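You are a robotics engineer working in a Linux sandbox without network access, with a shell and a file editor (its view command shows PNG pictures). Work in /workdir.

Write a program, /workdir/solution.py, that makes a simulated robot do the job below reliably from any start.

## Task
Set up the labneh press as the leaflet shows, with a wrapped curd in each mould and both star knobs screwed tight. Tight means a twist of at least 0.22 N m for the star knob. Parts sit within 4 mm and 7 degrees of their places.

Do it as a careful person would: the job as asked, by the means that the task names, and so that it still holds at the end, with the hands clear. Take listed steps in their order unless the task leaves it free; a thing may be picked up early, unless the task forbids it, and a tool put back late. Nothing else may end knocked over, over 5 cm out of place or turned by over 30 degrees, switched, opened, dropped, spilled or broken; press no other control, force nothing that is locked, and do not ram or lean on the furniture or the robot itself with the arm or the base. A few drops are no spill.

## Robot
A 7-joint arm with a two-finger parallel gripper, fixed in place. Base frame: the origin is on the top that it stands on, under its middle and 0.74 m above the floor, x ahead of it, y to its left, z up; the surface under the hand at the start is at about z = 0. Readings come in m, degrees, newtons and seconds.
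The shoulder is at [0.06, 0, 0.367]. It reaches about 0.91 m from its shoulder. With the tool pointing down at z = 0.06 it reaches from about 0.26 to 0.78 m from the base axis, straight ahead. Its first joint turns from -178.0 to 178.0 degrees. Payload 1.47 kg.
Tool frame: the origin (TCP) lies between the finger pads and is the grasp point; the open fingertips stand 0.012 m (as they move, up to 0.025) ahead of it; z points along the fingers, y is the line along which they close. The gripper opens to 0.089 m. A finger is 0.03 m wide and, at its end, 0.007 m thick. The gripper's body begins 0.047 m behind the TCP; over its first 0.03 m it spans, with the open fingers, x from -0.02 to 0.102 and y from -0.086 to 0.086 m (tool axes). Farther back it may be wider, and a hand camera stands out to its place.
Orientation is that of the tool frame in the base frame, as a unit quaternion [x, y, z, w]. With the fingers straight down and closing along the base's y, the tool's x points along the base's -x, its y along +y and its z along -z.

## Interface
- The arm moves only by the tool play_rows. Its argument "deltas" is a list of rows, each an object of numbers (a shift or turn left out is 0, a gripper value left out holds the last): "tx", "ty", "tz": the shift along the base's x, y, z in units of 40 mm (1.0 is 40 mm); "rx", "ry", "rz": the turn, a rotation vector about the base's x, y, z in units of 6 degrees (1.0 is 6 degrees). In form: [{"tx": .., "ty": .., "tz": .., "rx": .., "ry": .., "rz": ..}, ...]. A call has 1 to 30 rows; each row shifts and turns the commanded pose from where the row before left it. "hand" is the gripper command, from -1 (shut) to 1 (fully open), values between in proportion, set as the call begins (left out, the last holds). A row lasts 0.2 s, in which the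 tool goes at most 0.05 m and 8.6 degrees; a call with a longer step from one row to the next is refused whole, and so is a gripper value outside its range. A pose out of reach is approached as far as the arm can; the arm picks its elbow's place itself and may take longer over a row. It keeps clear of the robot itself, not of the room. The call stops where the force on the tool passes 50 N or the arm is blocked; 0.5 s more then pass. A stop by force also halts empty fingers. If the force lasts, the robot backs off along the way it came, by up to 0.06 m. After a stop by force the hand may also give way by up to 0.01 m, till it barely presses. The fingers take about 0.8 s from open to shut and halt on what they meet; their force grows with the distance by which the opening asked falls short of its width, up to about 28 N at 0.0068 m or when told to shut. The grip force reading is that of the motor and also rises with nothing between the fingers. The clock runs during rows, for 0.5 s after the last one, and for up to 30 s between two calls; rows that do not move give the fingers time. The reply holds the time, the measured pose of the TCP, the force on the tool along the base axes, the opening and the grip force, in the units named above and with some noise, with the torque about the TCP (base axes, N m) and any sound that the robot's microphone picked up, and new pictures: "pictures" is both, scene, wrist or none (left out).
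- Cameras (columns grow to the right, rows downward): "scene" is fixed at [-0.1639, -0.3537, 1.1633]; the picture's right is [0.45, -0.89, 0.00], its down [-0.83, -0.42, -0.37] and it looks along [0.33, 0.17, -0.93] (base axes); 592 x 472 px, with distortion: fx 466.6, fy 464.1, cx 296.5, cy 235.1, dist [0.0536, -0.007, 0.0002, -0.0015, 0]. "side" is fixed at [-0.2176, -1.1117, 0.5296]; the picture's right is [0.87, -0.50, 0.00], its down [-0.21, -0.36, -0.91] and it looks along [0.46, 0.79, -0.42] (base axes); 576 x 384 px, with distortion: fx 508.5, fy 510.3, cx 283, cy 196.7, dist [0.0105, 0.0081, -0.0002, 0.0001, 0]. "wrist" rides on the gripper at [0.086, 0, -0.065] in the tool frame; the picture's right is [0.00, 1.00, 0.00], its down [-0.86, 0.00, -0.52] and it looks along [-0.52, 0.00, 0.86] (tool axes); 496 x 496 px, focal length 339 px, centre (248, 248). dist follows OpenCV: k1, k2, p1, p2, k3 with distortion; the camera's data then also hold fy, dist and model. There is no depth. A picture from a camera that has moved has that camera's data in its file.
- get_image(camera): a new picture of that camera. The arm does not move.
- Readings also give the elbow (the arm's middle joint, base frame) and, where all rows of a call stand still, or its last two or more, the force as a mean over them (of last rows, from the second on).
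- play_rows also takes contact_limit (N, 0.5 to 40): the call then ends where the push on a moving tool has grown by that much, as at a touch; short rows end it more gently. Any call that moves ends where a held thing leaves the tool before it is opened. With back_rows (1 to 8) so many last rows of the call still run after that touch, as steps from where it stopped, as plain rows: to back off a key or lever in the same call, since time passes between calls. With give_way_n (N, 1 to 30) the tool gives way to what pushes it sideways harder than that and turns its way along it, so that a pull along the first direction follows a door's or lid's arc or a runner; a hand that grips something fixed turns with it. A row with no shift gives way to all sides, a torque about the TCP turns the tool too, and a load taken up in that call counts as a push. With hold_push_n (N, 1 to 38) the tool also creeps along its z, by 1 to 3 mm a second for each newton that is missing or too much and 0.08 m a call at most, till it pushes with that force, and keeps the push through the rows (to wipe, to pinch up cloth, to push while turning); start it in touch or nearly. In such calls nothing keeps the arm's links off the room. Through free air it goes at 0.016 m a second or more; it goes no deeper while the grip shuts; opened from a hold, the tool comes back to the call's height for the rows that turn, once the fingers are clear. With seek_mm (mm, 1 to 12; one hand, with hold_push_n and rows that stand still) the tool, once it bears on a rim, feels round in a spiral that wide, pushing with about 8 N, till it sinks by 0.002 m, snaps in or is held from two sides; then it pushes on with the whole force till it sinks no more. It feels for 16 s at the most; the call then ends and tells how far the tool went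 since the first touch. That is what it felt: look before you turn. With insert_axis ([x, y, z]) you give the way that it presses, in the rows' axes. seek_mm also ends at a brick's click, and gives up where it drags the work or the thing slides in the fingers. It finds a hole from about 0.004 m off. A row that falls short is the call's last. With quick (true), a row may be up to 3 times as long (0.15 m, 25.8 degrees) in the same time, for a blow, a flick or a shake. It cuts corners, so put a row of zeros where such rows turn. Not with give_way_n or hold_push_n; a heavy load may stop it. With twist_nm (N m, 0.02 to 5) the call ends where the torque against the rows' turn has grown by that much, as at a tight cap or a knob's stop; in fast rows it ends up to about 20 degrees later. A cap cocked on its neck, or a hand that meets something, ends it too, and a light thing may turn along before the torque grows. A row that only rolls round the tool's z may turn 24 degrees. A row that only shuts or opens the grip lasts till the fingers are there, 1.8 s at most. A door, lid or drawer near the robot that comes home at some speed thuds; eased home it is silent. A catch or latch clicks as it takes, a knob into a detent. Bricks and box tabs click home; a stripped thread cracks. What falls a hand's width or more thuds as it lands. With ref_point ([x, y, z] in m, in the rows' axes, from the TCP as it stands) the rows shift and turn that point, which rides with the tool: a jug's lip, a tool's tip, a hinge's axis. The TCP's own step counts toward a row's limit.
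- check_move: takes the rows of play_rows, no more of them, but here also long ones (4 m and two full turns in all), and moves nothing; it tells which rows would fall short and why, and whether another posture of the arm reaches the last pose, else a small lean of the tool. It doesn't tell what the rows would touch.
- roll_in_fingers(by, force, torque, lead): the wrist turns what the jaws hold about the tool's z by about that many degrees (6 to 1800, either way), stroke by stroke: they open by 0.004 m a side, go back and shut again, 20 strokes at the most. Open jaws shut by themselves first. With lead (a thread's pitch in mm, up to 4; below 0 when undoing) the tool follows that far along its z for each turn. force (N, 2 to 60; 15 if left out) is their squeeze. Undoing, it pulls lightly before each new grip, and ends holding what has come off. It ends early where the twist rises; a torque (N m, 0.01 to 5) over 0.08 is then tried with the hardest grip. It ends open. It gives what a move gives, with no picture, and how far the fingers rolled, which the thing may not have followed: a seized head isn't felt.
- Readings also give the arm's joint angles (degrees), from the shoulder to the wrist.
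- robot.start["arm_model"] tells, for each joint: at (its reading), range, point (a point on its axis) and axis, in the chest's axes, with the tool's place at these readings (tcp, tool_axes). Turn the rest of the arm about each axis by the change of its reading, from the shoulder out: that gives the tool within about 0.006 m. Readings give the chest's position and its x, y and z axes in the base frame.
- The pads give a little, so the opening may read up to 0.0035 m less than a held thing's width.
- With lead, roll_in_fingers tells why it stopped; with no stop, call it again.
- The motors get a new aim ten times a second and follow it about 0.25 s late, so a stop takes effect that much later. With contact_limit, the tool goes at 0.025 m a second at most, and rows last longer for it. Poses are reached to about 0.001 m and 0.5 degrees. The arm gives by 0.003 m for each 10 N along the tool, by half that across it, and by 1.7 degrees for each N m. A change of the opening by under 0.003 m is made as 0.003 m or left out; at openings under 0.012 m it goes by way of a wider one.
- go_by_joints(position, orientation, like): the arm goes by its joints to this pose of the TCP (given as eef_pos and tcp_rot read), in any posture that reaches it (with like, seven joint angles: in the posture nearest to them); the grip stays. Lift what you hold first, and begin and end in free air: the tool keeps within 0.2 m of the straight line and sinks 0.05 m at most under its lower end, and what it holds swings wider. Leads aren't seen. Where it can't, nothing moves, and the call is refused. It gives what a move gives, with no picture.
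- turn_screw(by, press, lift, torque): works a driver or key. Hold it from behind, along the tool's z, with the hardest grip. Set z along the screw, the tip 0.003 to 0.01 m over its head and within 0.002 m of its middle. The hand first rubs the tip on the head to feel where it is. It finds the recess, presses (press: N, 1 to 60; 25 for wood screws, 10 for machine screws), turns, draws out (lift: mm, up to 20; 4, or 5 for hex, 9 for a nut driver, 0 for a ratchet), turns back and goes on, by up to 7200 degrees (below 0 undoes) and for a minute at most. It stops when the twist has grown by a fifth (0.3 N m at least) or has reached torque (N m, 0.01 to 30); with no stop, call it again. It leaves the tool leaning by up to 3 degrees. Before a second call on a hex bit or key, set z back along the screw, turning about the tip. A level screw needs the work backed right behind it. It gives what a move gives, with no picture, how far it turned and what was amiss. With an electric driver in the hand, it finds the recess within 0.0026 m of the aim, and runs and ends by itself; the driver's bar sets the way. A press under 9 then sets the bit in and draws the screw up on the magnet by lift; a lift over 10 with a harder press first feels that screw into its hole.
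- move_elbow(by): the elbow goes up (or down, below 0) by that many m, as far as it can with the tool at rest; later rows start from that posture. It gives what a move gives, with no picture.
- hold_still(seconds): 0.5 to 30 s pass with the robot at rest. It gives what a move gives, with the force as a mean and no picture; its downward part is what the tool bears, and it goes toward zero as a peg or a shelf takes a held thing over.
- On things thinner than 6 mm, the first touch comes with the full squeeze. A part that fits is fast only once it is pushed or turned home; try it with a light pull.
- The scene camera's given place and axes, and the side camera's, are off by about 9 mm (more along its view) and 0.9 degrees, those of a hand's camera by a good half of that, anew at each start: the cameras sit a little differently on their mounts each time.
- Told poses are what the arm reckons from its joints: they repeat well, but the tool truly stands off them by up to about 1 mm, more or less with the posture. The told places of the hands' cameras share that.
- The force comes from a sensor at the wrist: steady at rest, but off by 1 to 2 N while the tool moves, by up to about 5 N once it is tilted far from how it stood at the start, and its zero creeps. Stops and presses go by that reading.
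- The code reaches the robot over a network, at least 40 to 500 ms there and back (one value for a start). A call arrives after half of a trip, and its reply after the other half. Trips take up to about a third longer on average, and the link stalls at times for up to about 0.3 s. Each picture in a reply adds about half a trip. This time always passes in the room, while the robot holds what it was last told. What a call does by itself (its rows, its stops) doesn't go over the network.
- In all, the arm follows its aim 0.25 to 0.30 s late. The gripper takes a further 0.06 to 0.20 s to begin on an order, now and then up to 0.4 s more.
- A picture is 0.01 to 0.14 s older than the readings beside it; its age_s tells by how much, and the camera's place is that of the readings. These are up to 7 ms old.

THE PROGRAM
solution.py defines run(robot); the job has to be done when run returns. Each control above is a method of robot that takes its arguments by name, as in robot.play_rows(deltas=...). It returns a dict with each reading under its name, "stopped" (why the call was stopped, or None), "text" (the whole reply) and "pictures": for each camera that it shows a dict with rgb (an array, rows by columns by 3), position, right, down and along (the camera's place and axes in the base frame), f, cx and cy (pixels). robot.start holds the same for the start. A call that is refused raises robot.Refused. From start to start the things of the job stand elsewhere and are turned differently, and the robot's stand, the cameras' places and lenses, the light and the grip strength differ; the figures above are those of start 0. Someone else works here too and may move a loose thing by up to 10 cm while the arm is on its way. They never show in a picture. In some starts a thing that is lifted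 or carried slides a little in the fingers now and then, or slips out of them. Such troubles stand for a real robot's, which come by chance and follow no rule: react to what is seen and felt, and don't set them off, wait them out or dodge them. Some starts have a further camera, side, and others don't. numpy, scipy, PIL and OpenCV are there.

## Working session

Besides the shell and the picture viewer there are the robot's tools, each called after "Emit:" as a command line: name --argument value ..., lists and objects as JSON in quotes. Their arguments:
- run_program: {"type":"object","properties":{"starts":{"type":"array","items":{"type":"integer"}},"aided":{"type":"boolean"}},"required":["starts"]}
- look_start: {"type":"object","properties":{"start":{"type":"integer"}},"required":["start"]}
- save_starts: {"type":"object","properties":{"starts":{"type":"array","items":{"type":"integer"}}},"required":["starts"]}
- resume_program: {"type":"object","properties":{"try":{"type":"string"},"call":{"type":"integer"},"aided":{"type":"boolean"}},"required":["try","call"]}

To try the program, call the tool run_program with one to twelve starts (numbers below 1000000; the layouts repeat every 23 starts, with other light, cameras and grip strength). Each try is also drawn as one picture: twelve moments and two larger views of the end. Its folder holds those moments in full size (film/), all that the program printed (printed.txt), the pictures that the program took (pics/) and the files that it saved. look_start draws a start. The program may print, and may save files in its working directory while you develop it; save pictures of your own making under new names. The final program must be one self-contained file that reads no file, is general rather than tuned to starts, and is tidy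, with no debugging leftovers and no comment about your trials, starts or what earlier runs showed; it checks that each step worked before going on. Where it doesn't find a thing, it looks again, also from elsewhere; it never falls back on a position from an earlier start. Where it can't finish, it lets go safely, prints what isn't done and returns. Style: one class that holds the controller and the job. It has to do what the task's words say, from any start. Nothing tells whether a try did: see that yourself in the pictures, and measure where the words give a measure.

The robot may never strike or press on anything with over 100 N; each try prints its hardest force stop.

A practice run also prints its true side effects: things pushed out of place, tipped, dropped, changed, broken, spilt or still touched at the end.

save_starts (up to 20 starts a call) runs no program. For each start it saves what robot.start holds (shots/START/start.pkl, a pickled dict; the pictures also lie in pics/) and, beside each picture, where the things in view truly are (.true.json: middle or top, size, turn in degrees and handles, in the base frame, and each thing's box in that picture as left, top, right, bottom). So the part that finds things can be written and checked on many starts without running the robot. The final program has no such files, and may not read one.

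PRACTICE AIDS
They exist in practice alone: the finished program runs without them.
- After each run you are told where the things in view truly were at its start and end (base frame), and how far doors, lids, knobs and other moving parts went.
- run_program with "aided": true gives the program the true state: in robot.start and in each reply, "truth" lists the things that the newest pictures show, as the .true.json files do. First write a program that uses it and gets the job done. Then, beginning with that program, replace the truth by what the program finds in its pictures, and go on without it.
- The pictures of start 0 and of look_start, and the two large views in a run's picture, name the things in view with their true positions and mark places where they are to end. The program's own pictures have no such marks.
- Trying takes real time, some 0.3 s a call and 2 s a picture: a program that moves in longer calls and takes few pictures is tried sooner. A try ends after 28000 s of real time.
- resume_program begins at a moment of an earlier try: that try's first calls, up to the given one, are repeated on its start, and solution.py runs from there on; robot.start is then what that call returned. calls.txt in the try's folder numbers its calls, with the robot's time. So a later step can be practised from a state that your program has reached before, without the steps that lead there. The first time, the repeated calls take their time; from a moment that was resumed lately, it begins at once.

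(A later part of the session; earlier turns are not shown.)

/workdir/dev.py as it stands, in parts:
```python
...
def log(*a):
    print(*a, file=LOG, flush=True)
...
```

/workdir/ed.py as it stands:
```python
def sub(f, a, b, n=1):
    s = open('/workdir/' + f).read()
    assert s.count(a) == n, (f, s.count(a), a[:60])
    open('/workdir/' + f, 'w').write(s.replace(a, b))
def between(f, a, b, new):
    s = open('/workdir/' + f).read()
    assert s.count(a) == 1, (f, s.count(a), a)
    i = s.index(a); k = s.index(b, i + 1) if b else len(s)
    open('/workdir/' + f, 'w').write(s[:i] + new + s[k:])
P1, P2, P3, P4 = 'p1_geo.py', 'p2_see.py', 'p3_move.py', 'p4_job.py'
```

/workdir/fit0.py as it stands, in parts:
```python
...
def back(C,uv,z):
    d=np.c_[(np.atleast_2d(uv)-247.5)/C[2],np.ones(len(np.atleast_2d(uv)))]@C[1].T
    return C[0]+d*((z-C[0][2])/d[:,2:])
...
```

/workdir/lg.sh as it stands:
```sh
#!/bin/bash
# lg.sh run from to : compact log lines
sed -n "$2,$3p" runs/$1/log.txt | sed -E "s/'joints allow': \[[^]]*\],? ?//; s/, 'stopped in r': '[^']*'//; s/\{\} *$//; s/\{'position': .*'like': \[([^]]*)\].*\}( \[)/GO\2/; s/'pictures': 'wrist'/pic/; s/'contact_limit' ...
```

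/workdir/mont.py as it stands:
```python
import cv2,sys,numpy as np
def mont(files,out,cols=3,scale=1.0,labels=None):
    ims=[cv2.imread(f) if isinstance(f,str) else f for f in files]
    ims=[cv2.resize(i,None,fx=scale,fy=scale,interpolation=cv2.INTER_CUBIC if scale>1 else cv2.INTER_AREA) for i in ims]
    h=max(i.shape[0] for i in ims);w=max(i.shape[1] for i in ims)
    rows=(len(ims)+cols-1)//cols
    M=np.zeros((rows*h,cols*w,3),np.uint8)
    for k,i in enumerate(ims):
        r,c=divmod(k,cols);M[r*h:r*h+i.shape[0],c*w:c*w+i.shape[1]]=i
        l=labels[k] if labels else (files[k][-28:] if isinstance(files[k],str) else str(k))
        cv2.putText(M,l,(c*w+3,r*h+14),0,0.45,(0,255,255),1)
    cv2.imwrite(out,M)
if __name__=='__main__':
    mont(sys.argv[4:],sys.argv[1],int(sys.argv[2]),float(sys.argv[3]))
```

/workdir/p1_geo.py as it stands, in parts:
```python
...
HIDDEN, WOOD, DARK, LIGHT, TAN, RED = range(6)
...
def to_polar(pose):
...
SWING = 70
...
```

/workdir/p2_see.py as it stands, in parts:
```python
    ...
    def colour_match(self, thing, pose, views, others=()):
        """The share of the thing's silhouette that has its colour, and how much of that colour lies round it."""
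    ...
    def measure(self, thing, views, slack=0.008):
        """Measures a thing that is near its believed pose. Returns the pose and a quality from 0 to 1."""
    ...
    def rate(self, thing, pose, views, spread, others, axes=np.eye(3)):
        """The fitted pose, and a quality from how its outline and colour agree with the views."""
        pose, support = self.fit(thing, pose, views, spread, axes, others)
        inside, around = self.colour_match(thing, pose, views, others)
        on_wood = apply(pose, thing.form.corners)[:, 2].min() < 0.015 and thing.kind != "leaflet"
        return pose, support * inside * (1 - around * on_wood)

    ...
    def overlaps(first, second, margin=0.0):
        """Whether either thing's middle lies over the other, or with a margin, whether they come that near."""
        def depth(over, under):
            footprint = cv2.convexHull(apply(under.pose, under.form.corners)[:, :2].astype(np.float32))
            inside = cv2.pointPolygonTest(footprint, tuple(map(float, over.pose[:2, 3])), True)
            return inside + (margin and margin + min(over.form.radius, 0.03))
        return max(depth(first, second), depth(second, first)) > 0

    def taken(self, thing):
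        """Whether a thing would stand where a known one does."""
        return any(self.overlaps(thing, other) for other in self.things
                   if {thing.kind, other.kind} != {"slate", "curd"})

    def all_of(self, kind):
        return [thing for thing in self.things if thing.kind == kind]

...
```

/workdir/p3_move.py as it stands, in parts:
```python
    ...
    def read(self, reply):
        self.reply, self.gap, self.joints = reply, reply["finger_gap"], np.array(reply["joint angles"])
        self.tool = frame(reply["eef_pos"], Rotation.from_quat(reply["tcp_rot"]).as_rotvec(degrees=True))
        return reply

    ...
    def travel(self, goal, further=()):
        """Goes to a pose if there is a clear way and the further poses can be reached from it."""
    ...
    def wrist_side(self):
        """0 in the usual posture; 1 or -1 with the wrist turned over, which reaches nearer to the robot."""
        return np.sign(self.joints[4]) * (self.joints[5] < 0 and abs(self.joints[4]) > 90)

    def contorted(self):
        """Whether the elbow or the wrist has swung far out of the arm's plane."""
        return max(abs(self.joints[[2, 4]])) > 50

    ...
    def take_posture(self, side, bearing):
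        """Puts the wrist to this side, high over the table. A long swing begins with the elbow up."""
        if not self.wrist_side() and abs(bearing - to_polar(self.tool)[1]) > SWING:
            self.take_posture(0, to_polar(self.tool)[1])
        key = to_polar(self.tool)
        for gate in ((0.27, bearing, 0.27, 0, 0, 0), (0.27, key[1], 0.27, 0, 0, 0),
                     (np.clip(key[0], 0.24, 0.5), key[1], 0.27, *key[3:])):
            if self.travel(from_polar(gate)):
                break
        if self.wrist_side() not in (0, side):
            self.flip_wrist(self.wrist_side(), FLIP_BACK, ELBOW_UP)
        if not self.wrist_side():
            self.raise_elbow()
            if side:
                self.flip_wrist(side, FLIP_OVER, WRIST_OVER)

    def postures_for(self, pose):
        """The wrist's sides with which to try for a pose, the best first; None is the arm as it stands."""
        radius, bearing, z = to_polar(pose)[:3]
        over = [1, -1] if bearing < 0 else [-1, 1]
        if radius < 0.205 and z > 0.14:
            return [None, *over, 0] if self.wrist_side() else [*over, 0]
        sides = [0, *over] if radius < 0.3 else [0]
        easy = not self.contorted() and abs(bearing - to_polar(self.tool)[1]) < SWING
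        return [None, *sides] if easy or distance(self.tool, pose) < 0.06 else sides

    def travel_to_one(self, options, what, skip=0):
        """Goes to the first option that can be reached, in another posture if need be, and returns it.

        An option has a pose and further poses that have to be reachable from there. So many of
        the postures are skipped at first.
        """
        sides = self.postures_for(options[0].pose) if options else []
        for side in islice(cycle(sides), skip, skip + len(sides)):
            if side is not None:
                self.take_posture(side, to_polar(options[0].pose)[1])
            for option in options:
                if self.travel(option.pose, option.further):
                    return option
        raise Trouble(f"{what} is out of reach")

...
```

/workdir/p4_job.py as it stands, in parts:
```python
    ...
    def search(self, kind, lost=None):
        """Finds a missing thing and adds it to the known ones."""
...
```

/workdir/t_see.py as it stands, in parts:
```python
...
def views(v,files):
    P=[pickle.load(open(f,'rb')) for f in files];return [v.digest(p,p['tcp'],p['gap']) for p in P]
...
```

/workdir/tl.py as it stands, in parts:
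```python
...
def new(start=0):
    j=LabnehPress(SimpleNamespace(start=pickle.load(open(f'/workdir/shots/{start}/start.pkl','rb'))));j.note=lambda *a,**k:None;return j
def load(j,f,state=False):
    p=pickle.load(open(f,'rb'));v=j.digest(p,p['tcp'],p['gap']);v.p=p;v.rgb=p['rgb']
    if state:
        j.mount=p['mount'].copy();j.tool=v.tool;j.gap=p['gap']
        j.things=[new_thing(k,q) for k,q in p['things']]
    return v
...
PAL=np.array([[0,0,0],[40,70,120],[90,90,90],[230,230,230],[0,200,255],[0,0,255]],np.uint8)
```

Emit:
run_program --starts '[39,35,57,60,51,45,46,50]' --aided true

```text
start 39: the program ran to its end; ended at 764 s after 399 calls; force stops 0; side effects: none; picture: runs/026_start39/film.png
truly, at the start (base frame, m): press base middle [0.107, -0.191, 0.072], turned 2.0 degrees; whey tray middle [0.263, -0.009, 0.01], turned 179.0 degrees; press bar middle [0.309, 0.263, 0.009], turned -90.0 degrees; cheese mould middle [0.22, 0.506, 0.028], turned 167.0 degrees; wrapped curd middle [0.358, -0.469, 0.02], turned 44.0 degrees; wooden plunger middle [0.477, -0.083, 0.017], turned 51.0 degrees; thrust collar middle [0.382, -0.169, 0.005], turned 56.0 degrees; cheese mould middle [0.093, 0.262, 0.028], turned -95.0 degrees; wrapped curd middle [0.239, -0.307, 0.02], turned -16.0 degrees; wooden plunger middle [0.389, 0.134, 0.017], turned 142.0 degrees; thrust collar middle [0.241, -0.41, 0.005], turned -19.0 degrees; star knob middle [0.454, -0.194, 0.011], turned 37.0 degrees; star knob middle [0.499, -0.324, 0.011], turned -95.0 degrees; press leaflet middle [0.569, 0.364, 0.133], turned -92.0 degrees
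truly, at the end (base frame, m): press base middle [0.107, -0.191, 0.072], turned 2.0 degrees; whey tray middle [0.106, -0.192, 0.034], turned 2.0 degrees; press bar middle [0.309, 0.263, 0.009], turned -90.0 degrees; cheese mould middle [0.068, -0.193, 0.056], turned -38.0 degrees; wrapped curd middle [0.225, -0.384, 0.024], turned 45.0 degrees; wooden plunger middle [0.477, -0.083, 0.017], turned 51.0 degrees; thrust collar middle [0.382, -0.169, 0.005], turned 56.0 degrees; cheese mould middle [0.145, -0.19, 0.056], turned 125.0 degrees; wrapped curd middle [0.147, -0.189, 0.053], turned -13.0 degrees; wooden plunger middle [0.389, 0.134, 0.017], turned 142.0 degrees; thrust collar middle [0.249, -0.431, 0.005], turned 37.0 degrees; star knob middle [0.454, -0.194, 0.011], turned 37.0 degrees; star knob middle [0.499, -0.324, 0.011], turned -95.0 degrees; slate board middle [0.35, -0.315, 0.004], turned -90.0 degrees; cone burr middle [0.305, -0.82, 0.012], turned -90.0 degrees; brass hopper middle [0.405, -0.805, 0.021], turned -90.0 degrees
Stopped because the curd is not where it was. Not done: curd, plunger, bar, collar, knob, tightening the knobs

start 35: the program ran to its end; ended at 955 s after 508 calls; force stops 0; side effects: none; picture: runs/026_start35/film.png
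truly, at the start (base frame, m): press base middle [0.088, -0.424, 0.072], turned 114.0 degrees; whey tray middle [0.324, -0.296, 0.01], turned 160.0 degrees; press bar middle [0.203, -0.017, 0.009], turned -82.0 degrees; cheese mould middle [0.339, 0.346, 0.028], turned -126.0 degrees; wrapped curd middle [0.246, -0.436, 0.028], turned 16.0 degrees; wooden plunger middle [0.423, -0.065, 0.017], turned 94.0 degrees; thrust collar middle [0.308, -0.663, 0.005], turned -169.0 degrees; cheese mould middle [0.219, 0.166, 0.028], turned 85.0 degrees; wrapped curd middle [0.359, -0.547, 0.024], turned -85.0 degrees; wooden plunger middle [0.388, 0.127, 0.017], turned 153.0 degrees; thrust collar middle [0.508, -0.569, 0.005], turned 66.0 degrees; star knob middle [0.251, -0.682, 0.011], turned 180.0 degrees; star knob middle [0.415, -0.43, 0.011], turned -138.0 degrees; slate board middle [0.287, -0.501, 0.004], turned -79.0 degrees
truly, at the end (base frame, m): press base middle [0.088, -0.424, 0.072], turned 114.0 degrees; whey tray middle [0.088, -0.424, 0.034], turned 114.0 degrees; press bar middle [0.087, -0.425, 0.115], turned 114.0 degrees; cheese mould middle [0.103, -0.459, 0.056], turned 80.0 degrees; wrapped curd middle [0.074, -0.39, 0.052], turned -5.0 degrees; wooden plunger middle [0.073, -0.39, 0.089], turned 20.0 degrees; thrust collar middle [0.308, -0.663, 0.005], turned -169.0 degrees; cheese mould middle [0.073, -0.39, 0.056], turned -59.0 degrees; wrapped curd middle [0.101, -0.46, 0.052], turned -106.0 degrees; wooden plunger middle [0.102, -0.46, 0.089], turned 42.0 degrees; thrust collar middle [0.298, -0.442, 0.013], turned -50.0 degrees; star knob middle [0.251, -0.682, 0.011], turned 180.0 degrees; star knob middle [0.415, -0.43, 0.011], turned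 -138.0 degrees; press leaflet middle [0.565, 0.198, 0.133], turned -89.0 degrees
Stopped because a collar is not to be seen. Not done: collar, knob, tightening the knobs

start 57: the program ran to its end; ended at 947 s after 425 calls; force stops 0; side effects: none; picture: runs/026_start57/film.png
truly, at the start (base frame, m): press base middle [0.365, 0.118, 0.072], turned 82.0 degrees; whey tray middle [0.159, 0.385, 0.01], turned -86.0 degrees; press bar middle [0.25, 0.463, 0.009], turned -87.0 degrees; cheese mould middle [0.189, 0.668, 0.028], turned 68.0 degrees; wrapped curd middle [0.169, 0.056, 0.02], turned 93.0 degrees; wooden plunger middle [0.387, 0.44, 0.017], turned 108.0 degrees; thrust collar middle [0.233, -0.27, 0.005], turned 171.0 degrees; cheese mould middle [0.355, 0.33, 0.028], turned -17.0 degrees; wrapped curd middle [0.162, -0.099, 0.02], turned -9.0 degrees; wooden plunger middle [0.372, 0.614, 0.017], turned 87.0 degrees; thrust collar middle [0.102, -0.158, 0.005], turned -163.0 degrees; star knob middle [0.565, -0.134, 0.011], turned 41.0 degrees; star knob middle [0.4, -0.263, 0.011], turned -41.0 degrees; press leaflet middle [0.556, 0.533, 0.133], turned -90.0 degrees; slate board middle [0.35, -0.115, 0.004], turned -90.0 degrees
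truly, at the end (base frame, m): press base middle [0.365, 0.118, 0.072], turned 81.0 degrees; whey tray middle [0.365, 0.118, 0.034], turned -98.0 degrees; press bar middle [0.365, 0.118, 0.115], turned -99.0 degrees; cheese mould middle [0.371, 0.156, 0.056], turned 30.0 degrees; wrapped curd middle [0.361, 0.08, 0.052], turned 116.0 degrees; wooden plunger middle [0.372, 0.157, 0.089], turned 71.0 degrees; thrust collar middle [0.35, 0.019, 0.129], turned -123.0 degrees; cheese mould middle [0.361, 0.08, 0.056], turned -25.0 degrees; wrapped curd middle [0.371, 0.157, 0.052], turned 10.0 degrees; wooden plunger middle [0.36, 0.081, 0.089], turned 50.0 degrees; thrust collar middle [0.379, 0.217, 0.129], turned -55.0 degrees; star knob middle [0.38, 0.217, 0.151], turned 124.0 degrees; star knob middle [0.35, 0.019, 0.152], turned -25.0 degrees; press leaflet middle [0.556, 0.533, 0.133], turned -90.0 degrees; slate board middle [0.35, -0.115, 0.004], turned -90.0 degrees

start 60: the program ran to its end; ended at 954 s after 511 calls; force stops 0; side effects: none; picture: runs/026_start60/film.png
truly, at the start (base frame, m): press base middle [0.51, -0.153, 0.072], turned 59.0 degrees; whey tray middle [0.413, 0.161, 0.01], turned -115.0 degrees; press bar middle [0.586, 0.13, 0.009], turned -141.0 degrees; cheese mould middle [0.572, 0.406, 0.028], turned -138.0 degrees; wrapped curd middle [0.214, 0.05, 0.02], turned 2.0 degrees; wooden plunger middle [0.7, 0.136, 0.017], turned -41.0 degrees; thrust collar middle [0.173, -0.106, 0.005], turned -1.0 degrees; cheese mould middle [0.55, 0.308, 0.028], turned 73.0 degrees; wrapped curd middle [0.329, -0.345, 0.02], turned -67.0 degrees; wooden plunger middle [0.75, 0.257, 0.017], turned -136.0 degrees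; thrust collar middle [0.048, -0.351, 0.005], turned 92.0 degrees; star knob middle [0.122, -0.146, 0.011], turned -147.0 degrees; star knob middle [0.02, -0.224, 0.011], turned -2.0 degrees; slate board middle [0.237, -0.258, 0.004], turned -135.0 degrees
truly, at the end (base frame, m): press base middle [0.51, -0.153, 0.072], turned 59.0 degrees; whey tray middle [0.51, -0.153, 0.034], turned -121.0 degrees; press bar middle [0.511, -0.153, 0.115], turned -121.0 degrees; cheese mould middle [0.531, -0.12, 0.056], turned -170.0 degrees; wrapped curd middle [0.531, -0.12, 0.052], turned -134.0 degrees; wooden plunger middle [0.491, -0.184, 0.089], turned -72.0 degrees; thrust collar middle [0.459, -0.238, 0.129], turned -17.0 degrees; cheese mould middle [0.49, -0.184, 0.056], turned 57.0 degrees; wrapped curd middle [0.49, -0.183, 0.052], turned -22.0 degrees; wooden plunger middle [0.531, -0.12, 0.089], turned -167.0 degrees; thrust collar middle [0.562, -0.067, 0.129], turned -178.0 degrees; star knob middle [0.459, -0.239, 0.152], turned -121.0 degrees; star knob middle [0.561, -0.067, 0.151], turned 88.0 degrees; press leaflet middle [0.849, 0.062, 0.133], turned -138.0 degrees

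start 51: the program ran to its end; ended at 1063 s after 509 calls; force stops 0; side effects: none; picture: runs/026_start51/film.png
truly, at the start (base frame, m): press base middle [0.066, -0.285, 0.072], turned 172.0 degrees; whey tray middle [0.336, -0.103, 0.01], turned 156.0 degrees; press bar middle [0.253, 0.12, 0.009], turned -92.0 degrees; cheese mould middle [0.183, 0.339, 0.028], turned -79.0 degrees; wrapped curd middle [0.154, -0.62, 0.02], turned -92.0 degrees; wooden plunger middle [0.467, -0.34, 0.017], turned 43.0 degrees; thrust collar middle [0.248, -0.616, 0.005], turned -88.0 degrees; cheese mould middle [0.179, 0.055, 0.028], turned 113.0 degrees; wrapped curd middle [0.423, -0.478, 0.02], turned 131.0 degrees; wooden plunger middle [0.35, 0.153, 0.017], turned 0.0 degrees; thrust collar middle [0.135, -0.427, 0.005], turned 34.0 degrees; star knob middle [0.293, -0.316, 0.011], turned -131.0 degrees; star knob middle [0.038, -0.521, 0.011], turned 136.0 degrees; slate board middle [0.3, -0.465, 0.004], turned -90.0 degrees
truly, at the end (base frame, m): press base middle [0.066, -0.285, 0.072], turned 172.0 degrees; whey tray middle [0.065, -0.285, 0.034], turned 172.0 degrees; press bar middle [0.067, -0.285, 0.115], turned 172.0 degrees; cheese mould middle [0.104, -0.29, 0.056], turned 152.0 degrees; wrapped curd middle [0.028, -0.28, 0.052], turned -83.0 degrees; wooden plunger middle [0.104, -0.291, 0.089], turned 6.0 degrees; thrust collar middle [-0.033, -0.272, 0.129], turned -126.0 degrees; cheese mould middle [0.028, -0.281, 0.056], turned 76.0 degrees; wrapped curd middle [0.106, -0.29, 0.052], turned 123.0 degrees; wooden plunger middle [0.028, -0.281, 0.089], turned -127.0 degrees; thrust collar middle [0.165, -0.299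, 0.129], turned 40.0 degrees; star knob middle [-0.033, -0.271, 0.151], turned 157.0 degrees; star knob middle [0.165, -0.298, 0.152], turned 143.0 degrees

start 45: the program ran to its end; ended at 778 s after 434 calls; force stops 0; side effects: none; picture: runs/026_start45/film.png
truly, at the start (base frame, m): press base middle [0.198, -0.416, 0.072], turned -98.0 degrees; whey tray middle [0.427, -0.21, 0.01], turned -156.0 degrees; press bar middle [0.248, 0.093, 0.009], turned -115.0 degrees; cheese mould middle [0.311, 0.296, 0.028], turned -97.0 degrees; wrapped curd middle [0.35, -0.708, 0.02], turned -129.0 degrees; wooden plunger middle [0.41, 0.18, 0.017], turned -96.0 degrees; thrust collar middle [0.342, -0.365, 0.005], turned 98.0 degrees; cheese mould middle [0.175, -0.097, 0.028], turned -79.0 degrees; wrapped curd middle [0.444, -0.365, 0.02], turned -175.0 degrees; wooden plunger middle [0.374, -0.046, 0.017], turned -83.0 degrees; thrust collar middle [0.46, -0.475, 0.005], turned -19.0 degrees; star knob middle [0.246, -0.599, 0.011], turned -47.0 degrees; star knob middle [0.257, -0.752, 0.011], turned -14.0 degrees; press leaflet middle [0.552, 0.153, 0.133], turned -91.0 degrees
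truly, at the end (base frame, m): press base middle [0.198, -0.416, 0.072], turned -98.0 degrees; whey tray middle [0.198, -0.416, 0.034], turned 82.0 degrees; press bar middle [0.197, -0.416, 0.115], turned 82.0 degrees; cheese mould middle [0.204, -0.379, 0.056], turned 150.0 degrees; wrapped curd middle [0.193, -0.454, 0.052], turned -124.0 degrees; wooden plunger middle [0.204, -0.38, 0.089], turned 121.0 degrees; thrust collar middle [0.211, -0.317, 0.129], turned 72.0 degrees; cheese mould middle [0.194, -0.454, 0.056], turned -131.0 degrees; wrapped curd middle [0.206, -0.379, 0.052], turned 165.0 degrees; wooden plunger middle [0.193, -0.454, 0.089], turned -150.0 degrees; thrust collar middle [0.184, -0.515, 0.129], turned -58.0 degrees; star knob middle [0.184, -0.515, 0.151], turned -53.0 degrees; star knob middle [0.211, -0.317, 0.152], turned 22.0 degrees; slate board middle [0.35, -0.515, 0.004], turned -90.0 degrees

start 46: the program ran to its end; ended at 854 s after 439 calls; force stops 0; side effects: none; picture: runs/026_start46/film.png
truly, at the start (base frame, m): press base middle [0.124, -0.417, 0.072], turned -26.0 degrees; whey tray middle [0.382, 0.026, 0.01], turned 95.0 degrees; press bar middle [0.3, 0.07, 0.009], turned -90.0 degrees; cheese mould middle [0.192, 0.231, 0.028], turned 39.0 degrees; wrapped curd middle [0.196, -0.626, 0.02], turned 66.0 degrees; wooden plunger middle [0.183, -0.192, 0.017], turned 58.0 degrees; thrust collar middle [0.416, -0.339, 0.005], turned 146.0 degrees; cheese mould middle [0.21, 0.003, 0.028], turned -119.0 degrees; wrapped curd middle [0.313, -0.303, 0.02], turned -175.0 degrees; wooden plunger middle [0.396, 0.181, 0.017], turned 67.0 degrees; thrust collar middle [0.415, -0.398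, 0.005], turned -118.0 degrees; star knob middle [0.06, -0.574, 0.011], turned 77.0 degrees; star knob middle [0.437, -0.689, 0.011], turned -144.0 degrees; press leaflet middle [0.572, 0.153, 0.133], turned -92.0 degrees
truly, at the end (base frame, m): press base middle [0.124, -0.417, 0.072], turned -26.0 degrees; whey tray middle [0.124, -0.417, 0.034], turned 154.0 degrees; press bar middle [0.125, -0.417, 0.115], turned 154.0 degrees; cheese mould middle [0.158, -0.435, 0.056], turned -48.0 degrees; wrapped curd middle [0.09, -0.401, 0.052], turned 58.0 degrees; wooden plunger middle [0.157, -0.435, 0.089], turned 47.0 degrees; thrust collar middle [0.214, -0.461, 0.129], turned 122.0 degrees; cheese mould middle [0.09, -0.401, 0.056], turned 49.0 degrees; wrapped curd middle [0.158, -0.435, 0.052], turned 162.0 degrees; wooden plunger middle [0.091, -0.402, 0.089], turned -51.0 degrees; thrust collar middle [0.035, -0.373, 0.129], turned -145.0 degrees; star knob middle [0.214, -0.461, 0.151], turned 80.0 degrees; star knob middle [0.034, -0.372, 0.152], turned 162.0 degrees; slate board middle [0.35, -0.515, 0.004], turned -90.0 degrees

start 50: the program ran to its end; ended at 986 s after 472 calls; force stops 0; side effects: none; picture: runs/026_start50/film.png
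truly, at the start (base frame, m): press base middle [0.134, -0.311, 0.072], turned 159.0 degrees; whey tray middle [0.517, -0.147, 0.01], turned 13.0 degrees; press bar middle [0.3, 0.186, 0.009], turned -89.0 degrees; cheese mould middle [0.163, 0.351, 0.028], turned -13.0 degrees; wrapped curd middle [0.367, -0.207, 0.02], turned 91.0 degrees; wooden plunger middle [0.204, -0.145, 0.017], turned 103.0 degrees; thrust collar middle [0.311, -0.549, 0.005], turned 150.0 degrees; cheese mould middle [0.214, 0.085, 0.028], turned -18.0 degrees; wrapped curd middle [0.343, -0.475, 0.028], turned -121.0 degrees; wooden plunger middle [0.322, -0.013, 0.017], turned 96.0 degrees; thrust collar middle [0.54, -0.415, 0.005], turned 148.0 degrees; star knob middle [0.448, -0.329, 0.011], turned -25.0 degrees; star knob middle [0.214, -0.632, 0.011], turned 18.0 degrees
truly, at the end (base frame, m): press base middle [0.134, -0.311, 0.072], turned 159.0 degrees; whey tray middle [0.134, -0.311, 0.034], turned -21.0 degrees; press bar middle [0.134, -0.311, 0.115], turned 159.0 degrees; cheese mould middle [0.099, -0.298, 0.056], turned -153.0 degrees; wrapped curd middle [0.097, -0.298, 0.052], turned 42.0 degrees; wooden plunger middle [0.17, -0.325, 0.089], turned 65.0 degrees; thrust collar middle [0.228, -0.347, 0.129], turned 143.0 degrees; cheese mould middle [0.17, -0.325, 0.056], turned -99.0 degrees; wrapped curd middle [0.17, -0.325, 0.052], turned -124.0 degrees; wooden plunger middle [0.099, -0.298, 0.089], turned 16.0 degrees; thrust collar middle [0.041, -0.276, 0.129], turned 99.0 degrees; star knob middle [0.228, -0.346, 0.152], turned -35.0 degrees; star knob middle [0.041, -0.275, 0.151], turned -7.0 degrees; slate board middle [0.356, -0.408, 0.004], turned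 -83.0 degrees
```

```bash
cd /workdir; for s in 39 35 57 60 51 45 46 50; do echo "--- $s"; grep 'TROUBLE\|centre\|calibrated\|  seek' runs/026_start$s/log.txt | cut -c1-100; done
```

```text
--- 39
calibrated 8 0.84
   centre -0.02 [-0.   -0.06 -0.13] 0.79
   centre 0.48 [ 0. -0.  0.] 0.87
   centre 0.08 [-0. -0.  0.] 0.97
TROUBLE the curd has slipped from the fingers
TROUBLE the curd is not where it was
TROUBLE the curd is not where it was
TROUBLE the curd is not where it was
TROUBLE the curd is not where it was
TROUBLE the curd is not where it was
TROUBLE the curd is not where it was
TROUBLE the curd is not where it was
--- 35
calibrated 8 0.87
   centre -0.91 [ 0.    0.45 -0.15] 0.79
   centre -0.38 [-0. -0. -0.] 0.99
TROUBLE the mould is not where it was
   centre -0.02 [-0.  0. -0.] 0.81
   centre -0.04 [-0.   -0.33  0.27] 0.84
TROUBLE the collar has slipped from the fingers
--- 57
calibrated 8 0.92
   centre -0.92 [0.   0.31 0.18] 0.87
   centre -0.29 [ 0. -0. -0.] 0.96
   centre 0.07 [-0. -0.  0.] 0.88
   centre -0.01 [ 0.    0.06 -0.1 ] 0.85
   seek [-0.96  0.15 -4.27]
--- 60
calibrated 8 0.9
   centre -0.92 [ 0.   -0.6   0.22] 0.03
TROUBLE the tray is not in the fingers
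   centre -0.46 [-0.    0.52  0.02] 0.73
   centre 0.14 [-0.  0. -0.] 0.92
   centre 0.02 [0. 0. 0.] 0.87
TROUBLE the curd has slipped from the fingers
   centre -0.12 [-0.    0.01  0.03] 0.96
   seek [-0.43  0.39  8.83]
--- 51
calibrated 8 0.84
   centre 0.82 [0.   0.02 0.11] 0.81
   centre 0.35 [-0. -0. -0.] 0.86
   centre -0.09 [ 0. -0.  0.] 0.97
   centre 0.04 [ 0.    0.33 -0.02] 0.79
--- 45
calibrated 8 0.91
   centre -0.57 [-0.    0.63 -0.21] 0.89
   centre -0.05 [ 0. -0.  0.] 0.93
   centre 0.02 [-0. -0. -0.] 0.99
   centre -0.05 [-0.    0.3   0.03] 0.82
--- 46
calibrated 8 0.92
   centre -0.15 [ 0.   -0.51  0.21] 0.79
   centre 0.43 [-0. -0.  0.] 0.97
   centre -0.06 [ 0. -0.  0.] 0.91
   centre 0.02 [-0.    0.31  0.12] 0.91
   seek [-0.13  0.68 -9.28]
   seek [ 0.6   0.41 -5.9 ]
--- 50
calibrated 8 0.92
   centre -0.54 [0.   0.34 0.06] 0.89
   centre 0.06 [-0.  0.  0.] 0.84
   centre -0.03 [ 0. -0.  0.] 0.97
TROUBLE the plunger is not in the fingers
   centre -0.05 [-0.    0.16  0.03] 0.86
```

```bash
cd /workdir && a=$(grep -n '==== install curd' runs/026_start39/log.txt | head -1| cut -d: -f1);  grep '^found' runs/026_start39/log.txt | cut -c1-130; ./lg.sh 026_start39 $a 2000 150 | grep -v '^view\|pic}\|check row\|#' | head -90
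```

```text
found leaflet [0.5729 0.3604 0.    ] yaw -90.6 tilt 0.0 q 0.62 
found base [ 0.1062 -0.1921 -0.    ] yaw 1.6 tilt 0.0 q 0.36 err [-0.8 -1.1  0.5] true tilt 0 yaw 2.0
found collar [ 0.3819 -0.1694 -0.    ] yaw -0.0 tilt 0.0 q 0.84 err [-0.1 -0.4 -0. ] true tilt 0 yaw 56.0
found collar [ 0.2409 -0.411  -0.    ] yaw 0.0 tilt 0.0 q 0.83 err [-0.1 -1.  -0. ] true tilt 0 yaw -19.0
found plunger [ 0.4774 -0.0828 -0.    ] yaw 0.0 tilt 0.0 q 0.77 err [ 0.4  0.2 -0. ] true tilt 0 yaw 51.0
found mould [0.0927 0.2628 0.    ] yaw -0.0 tilt 0.0 q 0.76 err [-0.3  0.8  0. ] true tilt 0 yaw -95.0
found curd [ 0.2394 -0.3076 -0.    ] yaw 0.0 tilt 0.0 q 0.74 err [ 0.4 -0.6 -0. ] true tilt 0 yaw -16.0
found slate [ 0.3511 -0.3164 -0.    ] yaw 90.0 tilt 0.0 q 0.73 err [ 1.1 -1.4 -0. ] true tilt 0 yaw -90.0
found bar [ 0.3096  0.2641 -0.    ] yaw 90.4 tilt 0.0 q 0.73 err [ 0.6  1.1 -0. ] true tilt 0 yaw -90.0
found plunger [ 0.3897  0.1346 -0.    ] yaw 0.0 tilt 0.0 q 0.72 err [ 0.7  0.6 -0. ] true tilt 0 yaw 142.0
found curd [ 0.3579 -0.4708  0.    ] yaw -0.0 tilt 0.0 q 0.65 err [-0.1 -1.8  0. ] true tilt 0 yaw 44.0
found mould [0.2197 0.5075 0.    ] yaw 0.0 tilt 0.0 q 0.61 err [-0.3  1.5  0. ] true tilt 0 yaw 167.0
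found tray [ 0.2633 -0.0096 -0.    ] yaw -0.3 tilt 0.0 q 0.52 err [ 0.3 -0.6 -0. ] true tilt 0 yaw 179.0
found knob [ 0.4991 -0.3248 -0.    ] yaw -7.1 tilt 0.0 q 0.51 err [ 0.1 -0.8 -0. ] true tilt 0 yaw -95.0
found knob [ 0.4547 -0.1949 -0.    ] yaw 8.3 tilt 0.0 q 0.40 err [ 0.7 -0.9 -0. ] true tilt 0 yaw 37.0
==== install curd state 164
hover curd [ 0.2399 -0.3078 -0. ] yaw 0.0 tilt 0.0 q 0.68 err [ 0.9 -0.8 -0. ] true tilt 0 yaw -16.0
held curd [ 0.2395 -0.3062 -0.0012] yaw -0.1 tilt 0.6 q 0.87 err [-0.6 -0.1 -1.2] true tilt 0 yaw -16.0
 bias [-1.3 -0.05 1.83] [0. 0.74 0.01]
 supports 0.93 0.94 0.94
held curd [ 0.1438 -0.1906 0.1024] yaw 1.5 tilt 0.6 q 0.94 err [ 1. -0.7 0.4] true tilt 1 yaw -14.0
 slide [-0.04 -0.02 -0.04] [-0. -0.3 0.02]
host mould [ 0.145 -0.191 0.0275] yaw -133.4 tilt 0.0 q 0.80 err [-0. 0. -0.5] true tilt 0 yaw 125.0
 host change [ 1.03 -0.03 0.35] 0.8
 contact [ 0.78 -0.27 -0.46]
 stepped [ 0.78 -0.27 -0.46] 0.3
placed curd [ 0.1469 -0.1897 0.0315] yaw 1.6 tilt 0.0 q 0.71 err [-0.1 -0.7 -1.5] true tilt 0 yaw -13.0
 placed change [ 1.94 1.21 -0. ]
==== install curd state 191
hover curd [ 0.3575 -0.4703 -0. ] yaw -0.0 tilt 0.0 q 0.63 err [-0.5 -1.3 -0. ] true tilt 0 yaw 44.0
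held curd [ 0.3572 -0.4698 -0.0008] yaw 0.0 tilt 1.0 q 0.89 err [-1. -0.5 -0.8] true tilt 0 yaw 44.0
 bias [-0.27 -0.12 1.52] [-0. 1.6 -0.02]
TROUBLE the curd has slipped from the fingers
 truth [([0.225 -0.384 0.024] 90) ([0.147 -0.189 0.053] 0)] tool [ 0.1471 -0.3361 0.3243]
candidate curd [ 0.2254 -0.3849 -0. ] yaw 0.0 tilt 0.0 q 0.32 err [ 0.4 -0.9 -4. ] true tilt 90 yaw 45.0
study curd [ 0.2394 -0.3989 0.0241] yaw 86.5 tilt 88.2 q 0.80 err [ 0.4 -0.7 0.7] true tilt 90 yaw 45.0
hover curd [ 0.2393 -0.3994 0.0241] yaw 86.5 tilt 88.2 q 0.21 err [ 0.3 -1.2 0.7] true tilt 90 yaw 45.0
TROUBLE the curd is not where it was
 truth [([0.225 -0.384 0.024] 90) ([0.147 -0.189 0.053] 0)] tool [ 0.2514 -0.4115 0.0904]
candidate curd [ 0.2259 -0.3843 0. ] yaw -0.0 tilt 0.0 q 0.29 err [ 0.9 -0.3 -4. ] true tilt 90 yaw 45.0
study curd [ 0.2395 -0.3988 0.0241] yaw 14.4 tilt 88.5 q 0.82 err [ 0.4 -0.6 0.6] true tilt 90 yaw 45.0
hover curd [ 0.2396 -0.3991 0.0241] yaw 14.4 tilt 88.5 q 0.22 err [ 0.5 -1. 0.6] true tilt 90 yaw 45.0
TROUBLE the curd is not where it was
 truth [([0.225 -0.384 0.024] 90) ([0.147 -0.189 0.053] 0)] tool [ 0.2522 -0.4116 0.092 ]
candidate curd [ 0.2256 -0.3842 0. ] yaw -0.0 tilt 0.0 q 0.27 err [ 0.6 -0.2 -4. ] true tilt 90 yaw 45.0
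study curd [ 0.2393 -0.3989 0.0241] yaw -9.7 tilt 88.5 q 0.78 err [ 0.3 -0.6 0.7] true tilt 90 yaw 45.0
hover curd [ 0.2393 -0.3994 0.0241] yaw -9.7 tilt 88.5 q 0.21 err [ 0.4 -1.1 0.7] true tilt 90 yaw 45.0
TROUBLE the curd is not where it was
 truth [([0.225 -0.384 0.024] 90) ([0.147 -0.189 0.053] 0)] tool [ 0.2522 -0.4115 0.0905]
candidate curd [ 0.2262 -0.3853 -0. ] yaw -0.0 tilt 0.0 q 0.25 err [ 1.2 -1.3 -4. ] true tilt 90 yaw 45.0
study curd [ 0.2393 -0.3989 0.0241] yaw 14.0 tilt 88.5 q 0.83 err [ 0.3 -0.7 0.6] true tilt 90 yaw 45.0
hover curd [ 0.2396 -0.3992 0.0241] yaw 14.0 tilt 88.5 q 0.20 err [ 0.5 -0.9 0.6] true tilt 90 yaw 45.0
TROUBLE the curd is not where it was
 truth [([0.225 -0.384 0.024] 90) ([0.147 -0.189 0.053] 0)] tool [ 0.2522 -0.4118 0.091 ]
candidate curd [ 0.2261 -0.3847 0. ] yaw -0.0 tilt 0.0 q 0.28 err [ 1.1 -0.7 -4. ] true tilt 90 yaw 45.0
study curd [ 0.2391 -0.399 0.0241] yaw -10.0 tilt 88.3 q 0.82 err [ 0.2 -0.7 0.7] true tilt 90 yaw 45.0
hover curd [ 0.2393 -0.3992 0.0241] yaw -10.0 tilt 88.3 q 0.20 err [ 0.4 -0.9 0.7] true tilt 90 yaw 45.0
TROUBLE the curd is not where it was
 truth [([0.225 -0.384 0.024] 90) ([0.147 -0.189 0.053] 0)] tool [ 0.2513 -0.4114 0.091 ]
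candidate curd [ 0.2261 -0.3848 0. ] yaw -0.0 tilt 0.0 q 0.24 err [ 1.1 -0.8 -4. ] true tilt 90 yaw 45.0
study curd [ 0.2393 -0.3988 0.0241] yaw 86.2 tilt 88.5 q 0.83 err [ 0.3 -0.5 0.6] true tilt 90 yaw 45.0
hover curd [ 0.2393 -0.3992 0.0241] yaw 86.2 tilt 88.5 q 0.23 err [ 0.4 -0.9 0.6] true tilt 90 yaw 45.0
TROUBLE the curd is not where it was
 truth [([0.225 -0.384 0.024] 90) ([0.147 -0.189 0.053] 0)] tool [ 0.2514 -0.4115 0.0912]
candidate curd [ 0.2263 -0.3852 -0. ] yaw -0.0 tilt 0.0 q 0.27 err [ 1.3 -1.2 -4. ] true tilt 90 yaw 45.0
study curd [ 0.2392 -0.3989 0.0241] yaw -9.6 tilt 88.0 q 0.80 err [ 0.2 -0.6 0.8] true tilt 90 yaw 45.0
hover curd [ 0.2395 -0.3994 0.0241] yaw -9.6 tilt 88.0 q 0.21 err [ 0.5 -1.1 0.8] true tilt 90 yaw 45.0
TROUBLE the curd is not where it was
END
```

```bash
cd /workdir
python3 - <<'E'
import glob,re
for f in sorted(glob.glob('runs/0*/log.txt')):
    L=open(f).read().split('\n')
    for i,l in enumerate(L):
        if l.startswith('TROUBLE') and 'slipped' in l:
            k=i
            while k>0 and "'contact_limit': 8" not in L[k] and 'bias' not in L[k]: k-=1
            calls=[x for x in L[k:i] if re.match(r'  #\d+ t',x)]
            if not calls: continue
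            t=lambda x:int(re.search(r' t(\d+)',x).group(1)); p=lambda x:re.search(r'\[[-0-9., ]+\] F',x).group(0)[:-2]
            print(f[5:16],l[12:20],len(calls),t(calls[-1])-t(calls[0]),p(calls[0]),p(calls[-1]),re.sub(r'\s+',' ',L[i+1])[6:90].split(' tool')[0])
E
```

```text
018_start1/ curd has 4 12 [0.3349, -0.4495, 0.0973] [0.5018, -0.2348, 0.0461]  [([0.193, -0.16, 0.053], 0), ([0.503, -0.235, 0.021], 0)]
018_start1/ collar h 9 35 [0.369, -0.1642, 0.0722] [0.1967, -0.0987, 0.192]  [([0.175, -0.298, 0.129], 0), ([0.198, -0.099, 0.17], 0)]
018_start1/ knob has 5 12 [0.2217, -0.5513, 0.0757] [0.2088, -0.107, 0.2085]  [([0.206, -0.105, 0.189], 10), ([0.176, -0.299, 0.144], 0)]
018_start1/ knob has 5 11 [0.1891, -0.0953, 0.1672] [0.3432, -0.1249, 0.2061]  [([0.305, -0.127, 0.147], 0), ([0.197, -0.295, 0.144], 0)]
018_start3/ mould ha 3 8 [0.5622, 0.0714, 0.0861] [0.5547, 0.0736, 0.0817]  [([0.595, 0.058, 0.028], 0), ([0.217, 0.135, 0.056], 0)]
018_start3/ mould ha 3 10 [0.5518, 0.0757, 0.0867] [0.5462, 0.0756, 0.0794]  [([0.673, -0.082, 0.029], 90), ([0.217, 0.135, 0.056], 0)]
018_start6/ curd has 2 2 [0.1578, -0.3868, 0.0925] [0.2208, -0.369, 0.1206]  [([0.414, 0.023, 0.053], 0), ([0.221, -0.369, 0.089], 1)]
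021_start1/ curd has 2 3 [0.3358, -0.0212, 0.092] [0.2468, -0.1625, 0.1442]  [([0.246, -0.162, 0.109], 1), ([0.333, -0.44, 0.026], 22)]
025_start30 mould ha 3 9 [0.7489, 0.425, 0.1009] [0.4891, 0.4134, 0.1477]  [([0.53, 0.38, 0.028], 0), ([0.636, 0.334, 0.028], 0)]
025_start30 bar has  2 2 [0.5012, 0.2742, 0.0731] [0.571, 0.0828, 0.1496]  [([0.556, 0.131, 0.009], 0)]
025_start35 tray has 2 2 [0.3393, -0.2564, 0.0804] [0.2612, -0.3376, 0.1058]  [([0.295, -0.321, 0.01], 0)]
025_start44 plunger  1 0 [0.4064, 0.1627, 0.0722] [0.4064, 0.1627, 0.0722]  [([0.335, -0.098, 0.017], 0), ([0.407, 0.164, 0.017], 0)]
025_start44 bar has  1 0 [0.3042, 0.0953, 0.0662] [0.3042, 0.0953, 0.0662]  [([0.298, 0.077, 0.009], 0)]
025_start44 bar has  2 3 [0.2955, 0.0971, 0.0733] [0.3337, -0.0738, 0.1304]  [([0.332, -0.032, 0.009], 0)]
026_start35 collar h 2 4 [0.3732, -0.3241, 0.0721] [0.2386, -0.4604, 0.1568]  [([0.308, -0.663, 0.005], 0), ([0.298, -0.442, 0.013], 0)]
026_start39 curd has 4 10 [0.3574, -0.4706, 0.092] [0.1471, -0.3361, 0.3243]  [([0.225, -0.384, 0.024], 90), ([0.147, -0.189, 0.053], 0)]
026_start60 curd has 7 19 [0.2211, 0.0449, 0.0942] [0.3126, 0.2432, 0.0479]  [([0.313, 0.242, 0.02], 0), ([0.49, -0.183, 0.053], 0)]
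```

```bash
cd /workdir && ls runs/026_start39/o*hover_curd.jpg | tail -3; python3 mont.py /tmp/m.png 3 1 $(ls runs/026_start39/o*hover_curd.jpg | tail -1) $(ls runs/026_start39/o*study_curd.jpg | tail -1) $(ls runs/026_start35/rec*.jpg | tail -1); a=$(grep -n 'collar has slipped' runs/026_start35/log.txt | head -1| cut -d: -f1); ./lg.sh 026_start35 $((a-8)) 3000 150 | grep -v '^view\|pic}\|check row' | head -12;  ./lg.sh 026_start35 $a 3000 150 | grep -v '^view\|#'
```

```text
runs/026_start39/o071_hover_curd.jpg
runs/026_start39/o078_hover_curd.jpg
runs/026_start39/o085_hover_curd.jpg
 #405 t772 play14 {cl: 6} [0.3728 -0.3244 0.0267] F [0.4 0.8 -0.1] g 0.0416 0.0 q [-43 34 -2 130 4 16 -3] 
 #406 t774 play1 {hand -1.0} [0.3728 -0.3244 0.0267] F [0.4 0.7 -0.3] g 0.0216 28.4 q [-43 34 -2 130 4 16 -3] 
held collar [ 0.3724 -0.3242 -0.0002] yaw -0.3 tilt 1.2 q 0.87 err [ 0.3 -0.1 -0.2] true tilt 0 yaw 65.0
 bias [-0.24 0.09 0.2 ] [-0. 1.09 0. ]
 #408 t778 play13 {cl: 8} [0.3732 -0.3241 0.0721] F [0.4 0.6 -0.4] g 0.0216 28.4 q [-42 26 -4 132 3 22 -3] 
 #410 t782 play15 [0.2386 -0.4604 0.1568] F [0.4 0.6 -0.5] g 0.0 20.8 q [-55 20 -14 123 8 38 -7] {'stopped': 'stopped in row 8: the held thing left th
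TROUBLE the collar has slipped from the fingers
 truth [([0.308 -0.663 0.005] 0) ([0.298 -0.442 0.013] 0)] tool [ 0.2386 -0.4604 0.1568]
 #412 t784 play4 [0.2386 -0.4604 0.1568] F [0.3 0.7 -0.6] g 0.0 20.9 q [-55 20 -14 123 7 38 -7] 
 #413 t785 play1 {hand -0.23} [0.2386 -0.4604 0.1568] F [0.2 0.6 -0.5] g 0.034 0.0 q [-55 20 -14 123 7 38 -7] 
 #414 t788 play12 {cl: 12} [0.239 -0.4603 0.1964] F [0.1 0.5 -0.6] g 0.034 0.0 q [-54 15 -15 122 5 44 -5] 
 #415 t790 play1 {hand 1.0} [0.2389 -0.4602 0.1963] F [0.1 0.4 -0.6] g 0.0887 0.1 q [-54 15 -15 122 5 44 -5] 
TROUBLE the collar has slipped from the fingers
 truth [([0.308 -0.663 0.005] 0) ([0.298 -0.442 0.013] 0)] tool [ 0.2386 -0.4604 0.1568]
END
```

View /tmp/m.png

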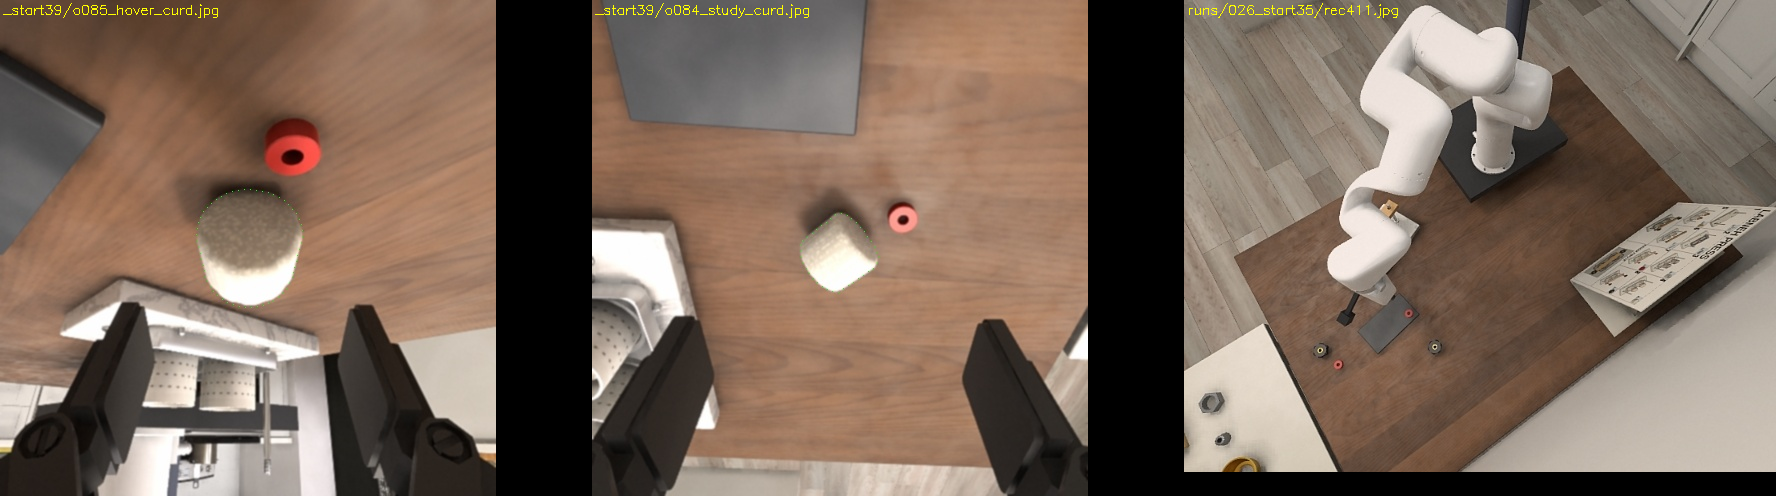

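```bash
cd /workdir && cat > /tmp/e2.py <<'E'
import sys; sys.path.insert(0,'/workdir')
from ed import *
sub(P3, '''        easy = not self.contorted() and abs(bearing - to_polar(self.tool)[1]) < SWING
''', '''        easy = self.held or not self.contorted() and abs(bearing - to_polar(self.tool)[1]) < SWING
''')
sub(P3, '''        if not self.wrist_side() and abs(bearing - to_polar(self.tool)[1]) > SWING:
''', '''        if not self.wrist_side() and abs(bearing - to_polar(self.tool)[1]) > SWING:
''')
sub(P3, '''            for option in options:
                if self.travel(option.pose, option.further):
                    return option
''', '''            option = next((option for option in options if self.travel(option.pose, option.further)), None)
            if option and (side is not None or self.wrist_side() or abs(self.joints[2]) < 95):
                return option
''')
sub(P3, '''        An option has a pose and further poses that have to be reachable from there. So many of
        the postures are skipped at first.
''', '''        An option has a pose and further poses that have to be reachable from there. So many of
        the postures are skipped at first. An elbow that has swung right round is brought back.
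''')
sub(P2, "return pose, support * inside * (1 - around * on_wood)", "return pose, support * max(inside, support - 0.35) * (1 - around * on_wood)")
sub(P2, '''        """The fitted pose, and a quality from how its outline and colour agree with the views."""''',
 '''        """The fitted pose, and a quality from its outline and colour; a clear outline makes up for shade."""''')
between(P2, "    def taken(self, thing):", "    def all_of(", '''    def taken(self, thing):
        """Whether a thing would stand where a known one does; one that shows against it may lie on the slate."""
        return any(self.overlaps(thing, other) for other in self.things if not any(
            under.kind == "slate" and DARK not in over.form.colours for under, over in ((thing, other), (other, thing))))

''')
E
python3 /tmp/e2.py; cat > /tmp/b.py <<'E'
import sys; sys.path.insert(0,'/workdir')
from tl import *
j=new(39); 
import tl,__main__
for k in dir(tl):
    if not k.startswith('__'): setattr(__main__,k,getattr(tl,k))
j.__dict__.update(pickle.load(open('/workdir/runs/026_start39/state.pkl','rb')))
v=load(j,'/workdir/runs/026_start39/v085.pkl',True)
c=[t for t in j.things if t.kind=='curd' and t.pose[1,3]<-.3][0]
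print(j.measure(c,[v],.012)[1], j.colour_match(c,c.pose,[v]))
cv2.imwrite('/tmp/m.png',np.hstack([v.rgb[...,::-1],PAL[v.aloft]]))
E
python3 /tmp/b.py
```

```text
0.2112393376818866 (np.float64(0.3393829401088929), np.float64(0.0))
```

```bash
cd /workdir && grep -H '^hover' runs/01[6-9]*/log.txt runs/02*/log.txt | awk '{for(i=1;i<=NF;i++) if($i=="q" && $(i+1)<0.48) print}' | sed -E 's/runs.//; s/.log.txt//; s/\[[^]]*\] yaw//; s/ +/ /g' | cut -c1-130 | sort -t' ' -k7 -n | awk '{print}' | head -50
```

```text
016_start3:hover mould 30.0 tilt 0.0 q 0.00 err [-42. 90.8 0. ] true tilt 0 yaw -27.0
016_start7:hover plunger 0.0 tilt 0.0 q 0.00 err [-61.2 55.9 -0. ] true tilt 0 yaw 82.0
018_start6:hover knob 46.6 tilt 0.0 q 0.00 err [ 22.6 -20.6 -0. ] true tilt 0 yaw 41.0
021_start1:hover plunger 0.0 tilt 0.0 q 0.00 err [-49.5 13.1 0. ] true tilt 0 yaw -170.0
026_start35:hover mould -0.0 tilt 0.0 q 0.00 err [ -1.9 -109.6 0. ] true tilt 0 yaw 82.0
025_start44:hover mould -0.2 tilt 0.0 q 0.04 err [-48.8 44.7 -0. ] true tilt 0 yaw -80.0
016_start6:hover curd -0.0 tilt 0.0 q 0.18 err [-1.4 -3.9 -4. ] true tilt 90 yaw 109.0
016_start6:hover curd -0.0 tilt 0.0 q 0.19 err [-1.9 -3. -4. ] true tilt 90 yaw 109.0
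016_start6:hover curd 0.0 tilt 0.0 q 0.19 err [-1.1 -3.3 -4. ] true tilt 90 yaw 109.0
016_start6:hover curd 0.0 tilt 0.0 q 0.19 err [-1.1 -3.7 -4. ] true tilt 90 yaw 109.0
016_start6:hover curd 0.0 tilt 0.0 q 0.19 err [-1.9 -3.4 -4. ] true tilt 90 yaw 109.0
016_start6:hover curd -0.0 tilt 0.0 q 0.20 err [-1.4 -3.6 -4. ] true tilt 90 yaw 109.0
016_start6:hover curd 0.0 tilt 0.0 q 0.20 err [-1.1 -3.3 -4. ] true tilt 90 yaw 109.0
026_start39:hover curd -10.0 tilt 88.3 q 0.20 err [ 0.4 -0.9 0.7] true tilt 90 yaw 45.0
026_start39:hover curd 14.0 tilt 88.5 q 0.20 err [ 0.5 -0.9 0.6] true tilt 90 yaw 45.0
026_start39:hover curd -9.6 tilt 88.0 q 0.21 err [ 0.5 -1.1 0.8] true tilt 90 yaw 45.0
026_start39:hover curd -9.7 tilt 88.5 q 0.21 err [ 0.4 -1.1 0.7] true tilt 90 yaw 45.0
026_start39:hover curd 86.5 tilt 88.2 q 0.21 err [ 0.3 -1.2 0.7] true tilt 90 yaw 45.0
026_start39:hover curd 14.4 tilt 88.5 q 0.22 err [ 0.5 -1. 0.6] true tilt 90 yaw 45.0
026_start39:hover curd 86.2 tilt 88.5 q 0.23 err [ 0.4 -0.9 0.6] true tilt 90 yaw 45.0
025_start44:hover mould 0.0 tilt 0.0 q 0.37 err [-0.5 -0.5 0. ] true tilt 0 yaw -81.0
026_start60:hover knob 2.3 tilt 0.0 q 0.38 err [-0. -0.3 -0. ] true tilt 0 yaw -147.0
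016_start3:hover curd -60.0 tilt 0.0 q 0.40 err [-0.6 -0.2 -0. ] true tilt 0 yaw 31.0
016_start1:hover plunger -0.0 tilt 0.0 q 0.41 err [-2.8 0.7 0. ] true tilt 0 yaw -163.0
026_start57:hover curd 0.0 tilt 0.0 q 0.43 err [-0.2 0.4 0. ] true tilt 0 yaw -9.0
025_start32:hover knob -45.4 tilt 0.0 q 0.44 err [ 0.5 -0.3 0. ] true tilt 0 yaw 104.0
016_start5:hover mould -0.0 tilt 0.0 q 0.45 err [-0.6 -0.1 0. ] true tilt 0 yaw 113.0
016_start7:hover knob -8.4 tilt 0.0 q 0.46 err [ 0.6 0.2 -0. ] true tilt 0 yaw 142.0
018_start6:hover knob -5.0 tilt 0.0 q 0.47 err [-0.3 0.2 -0. ] true tilt 0 yaw 85.0
025_start32:hover knob 1.9 tilt 0.0 q 0.47 err [ 0.8 -0.6 -0. ] true tilt 0 yaw 152.0
026_start57:hover curd -0.0 tilt 0.0 q 0.47 err [-1.4 -0.1 0. ] true tilt 0 yaw 93.0
```

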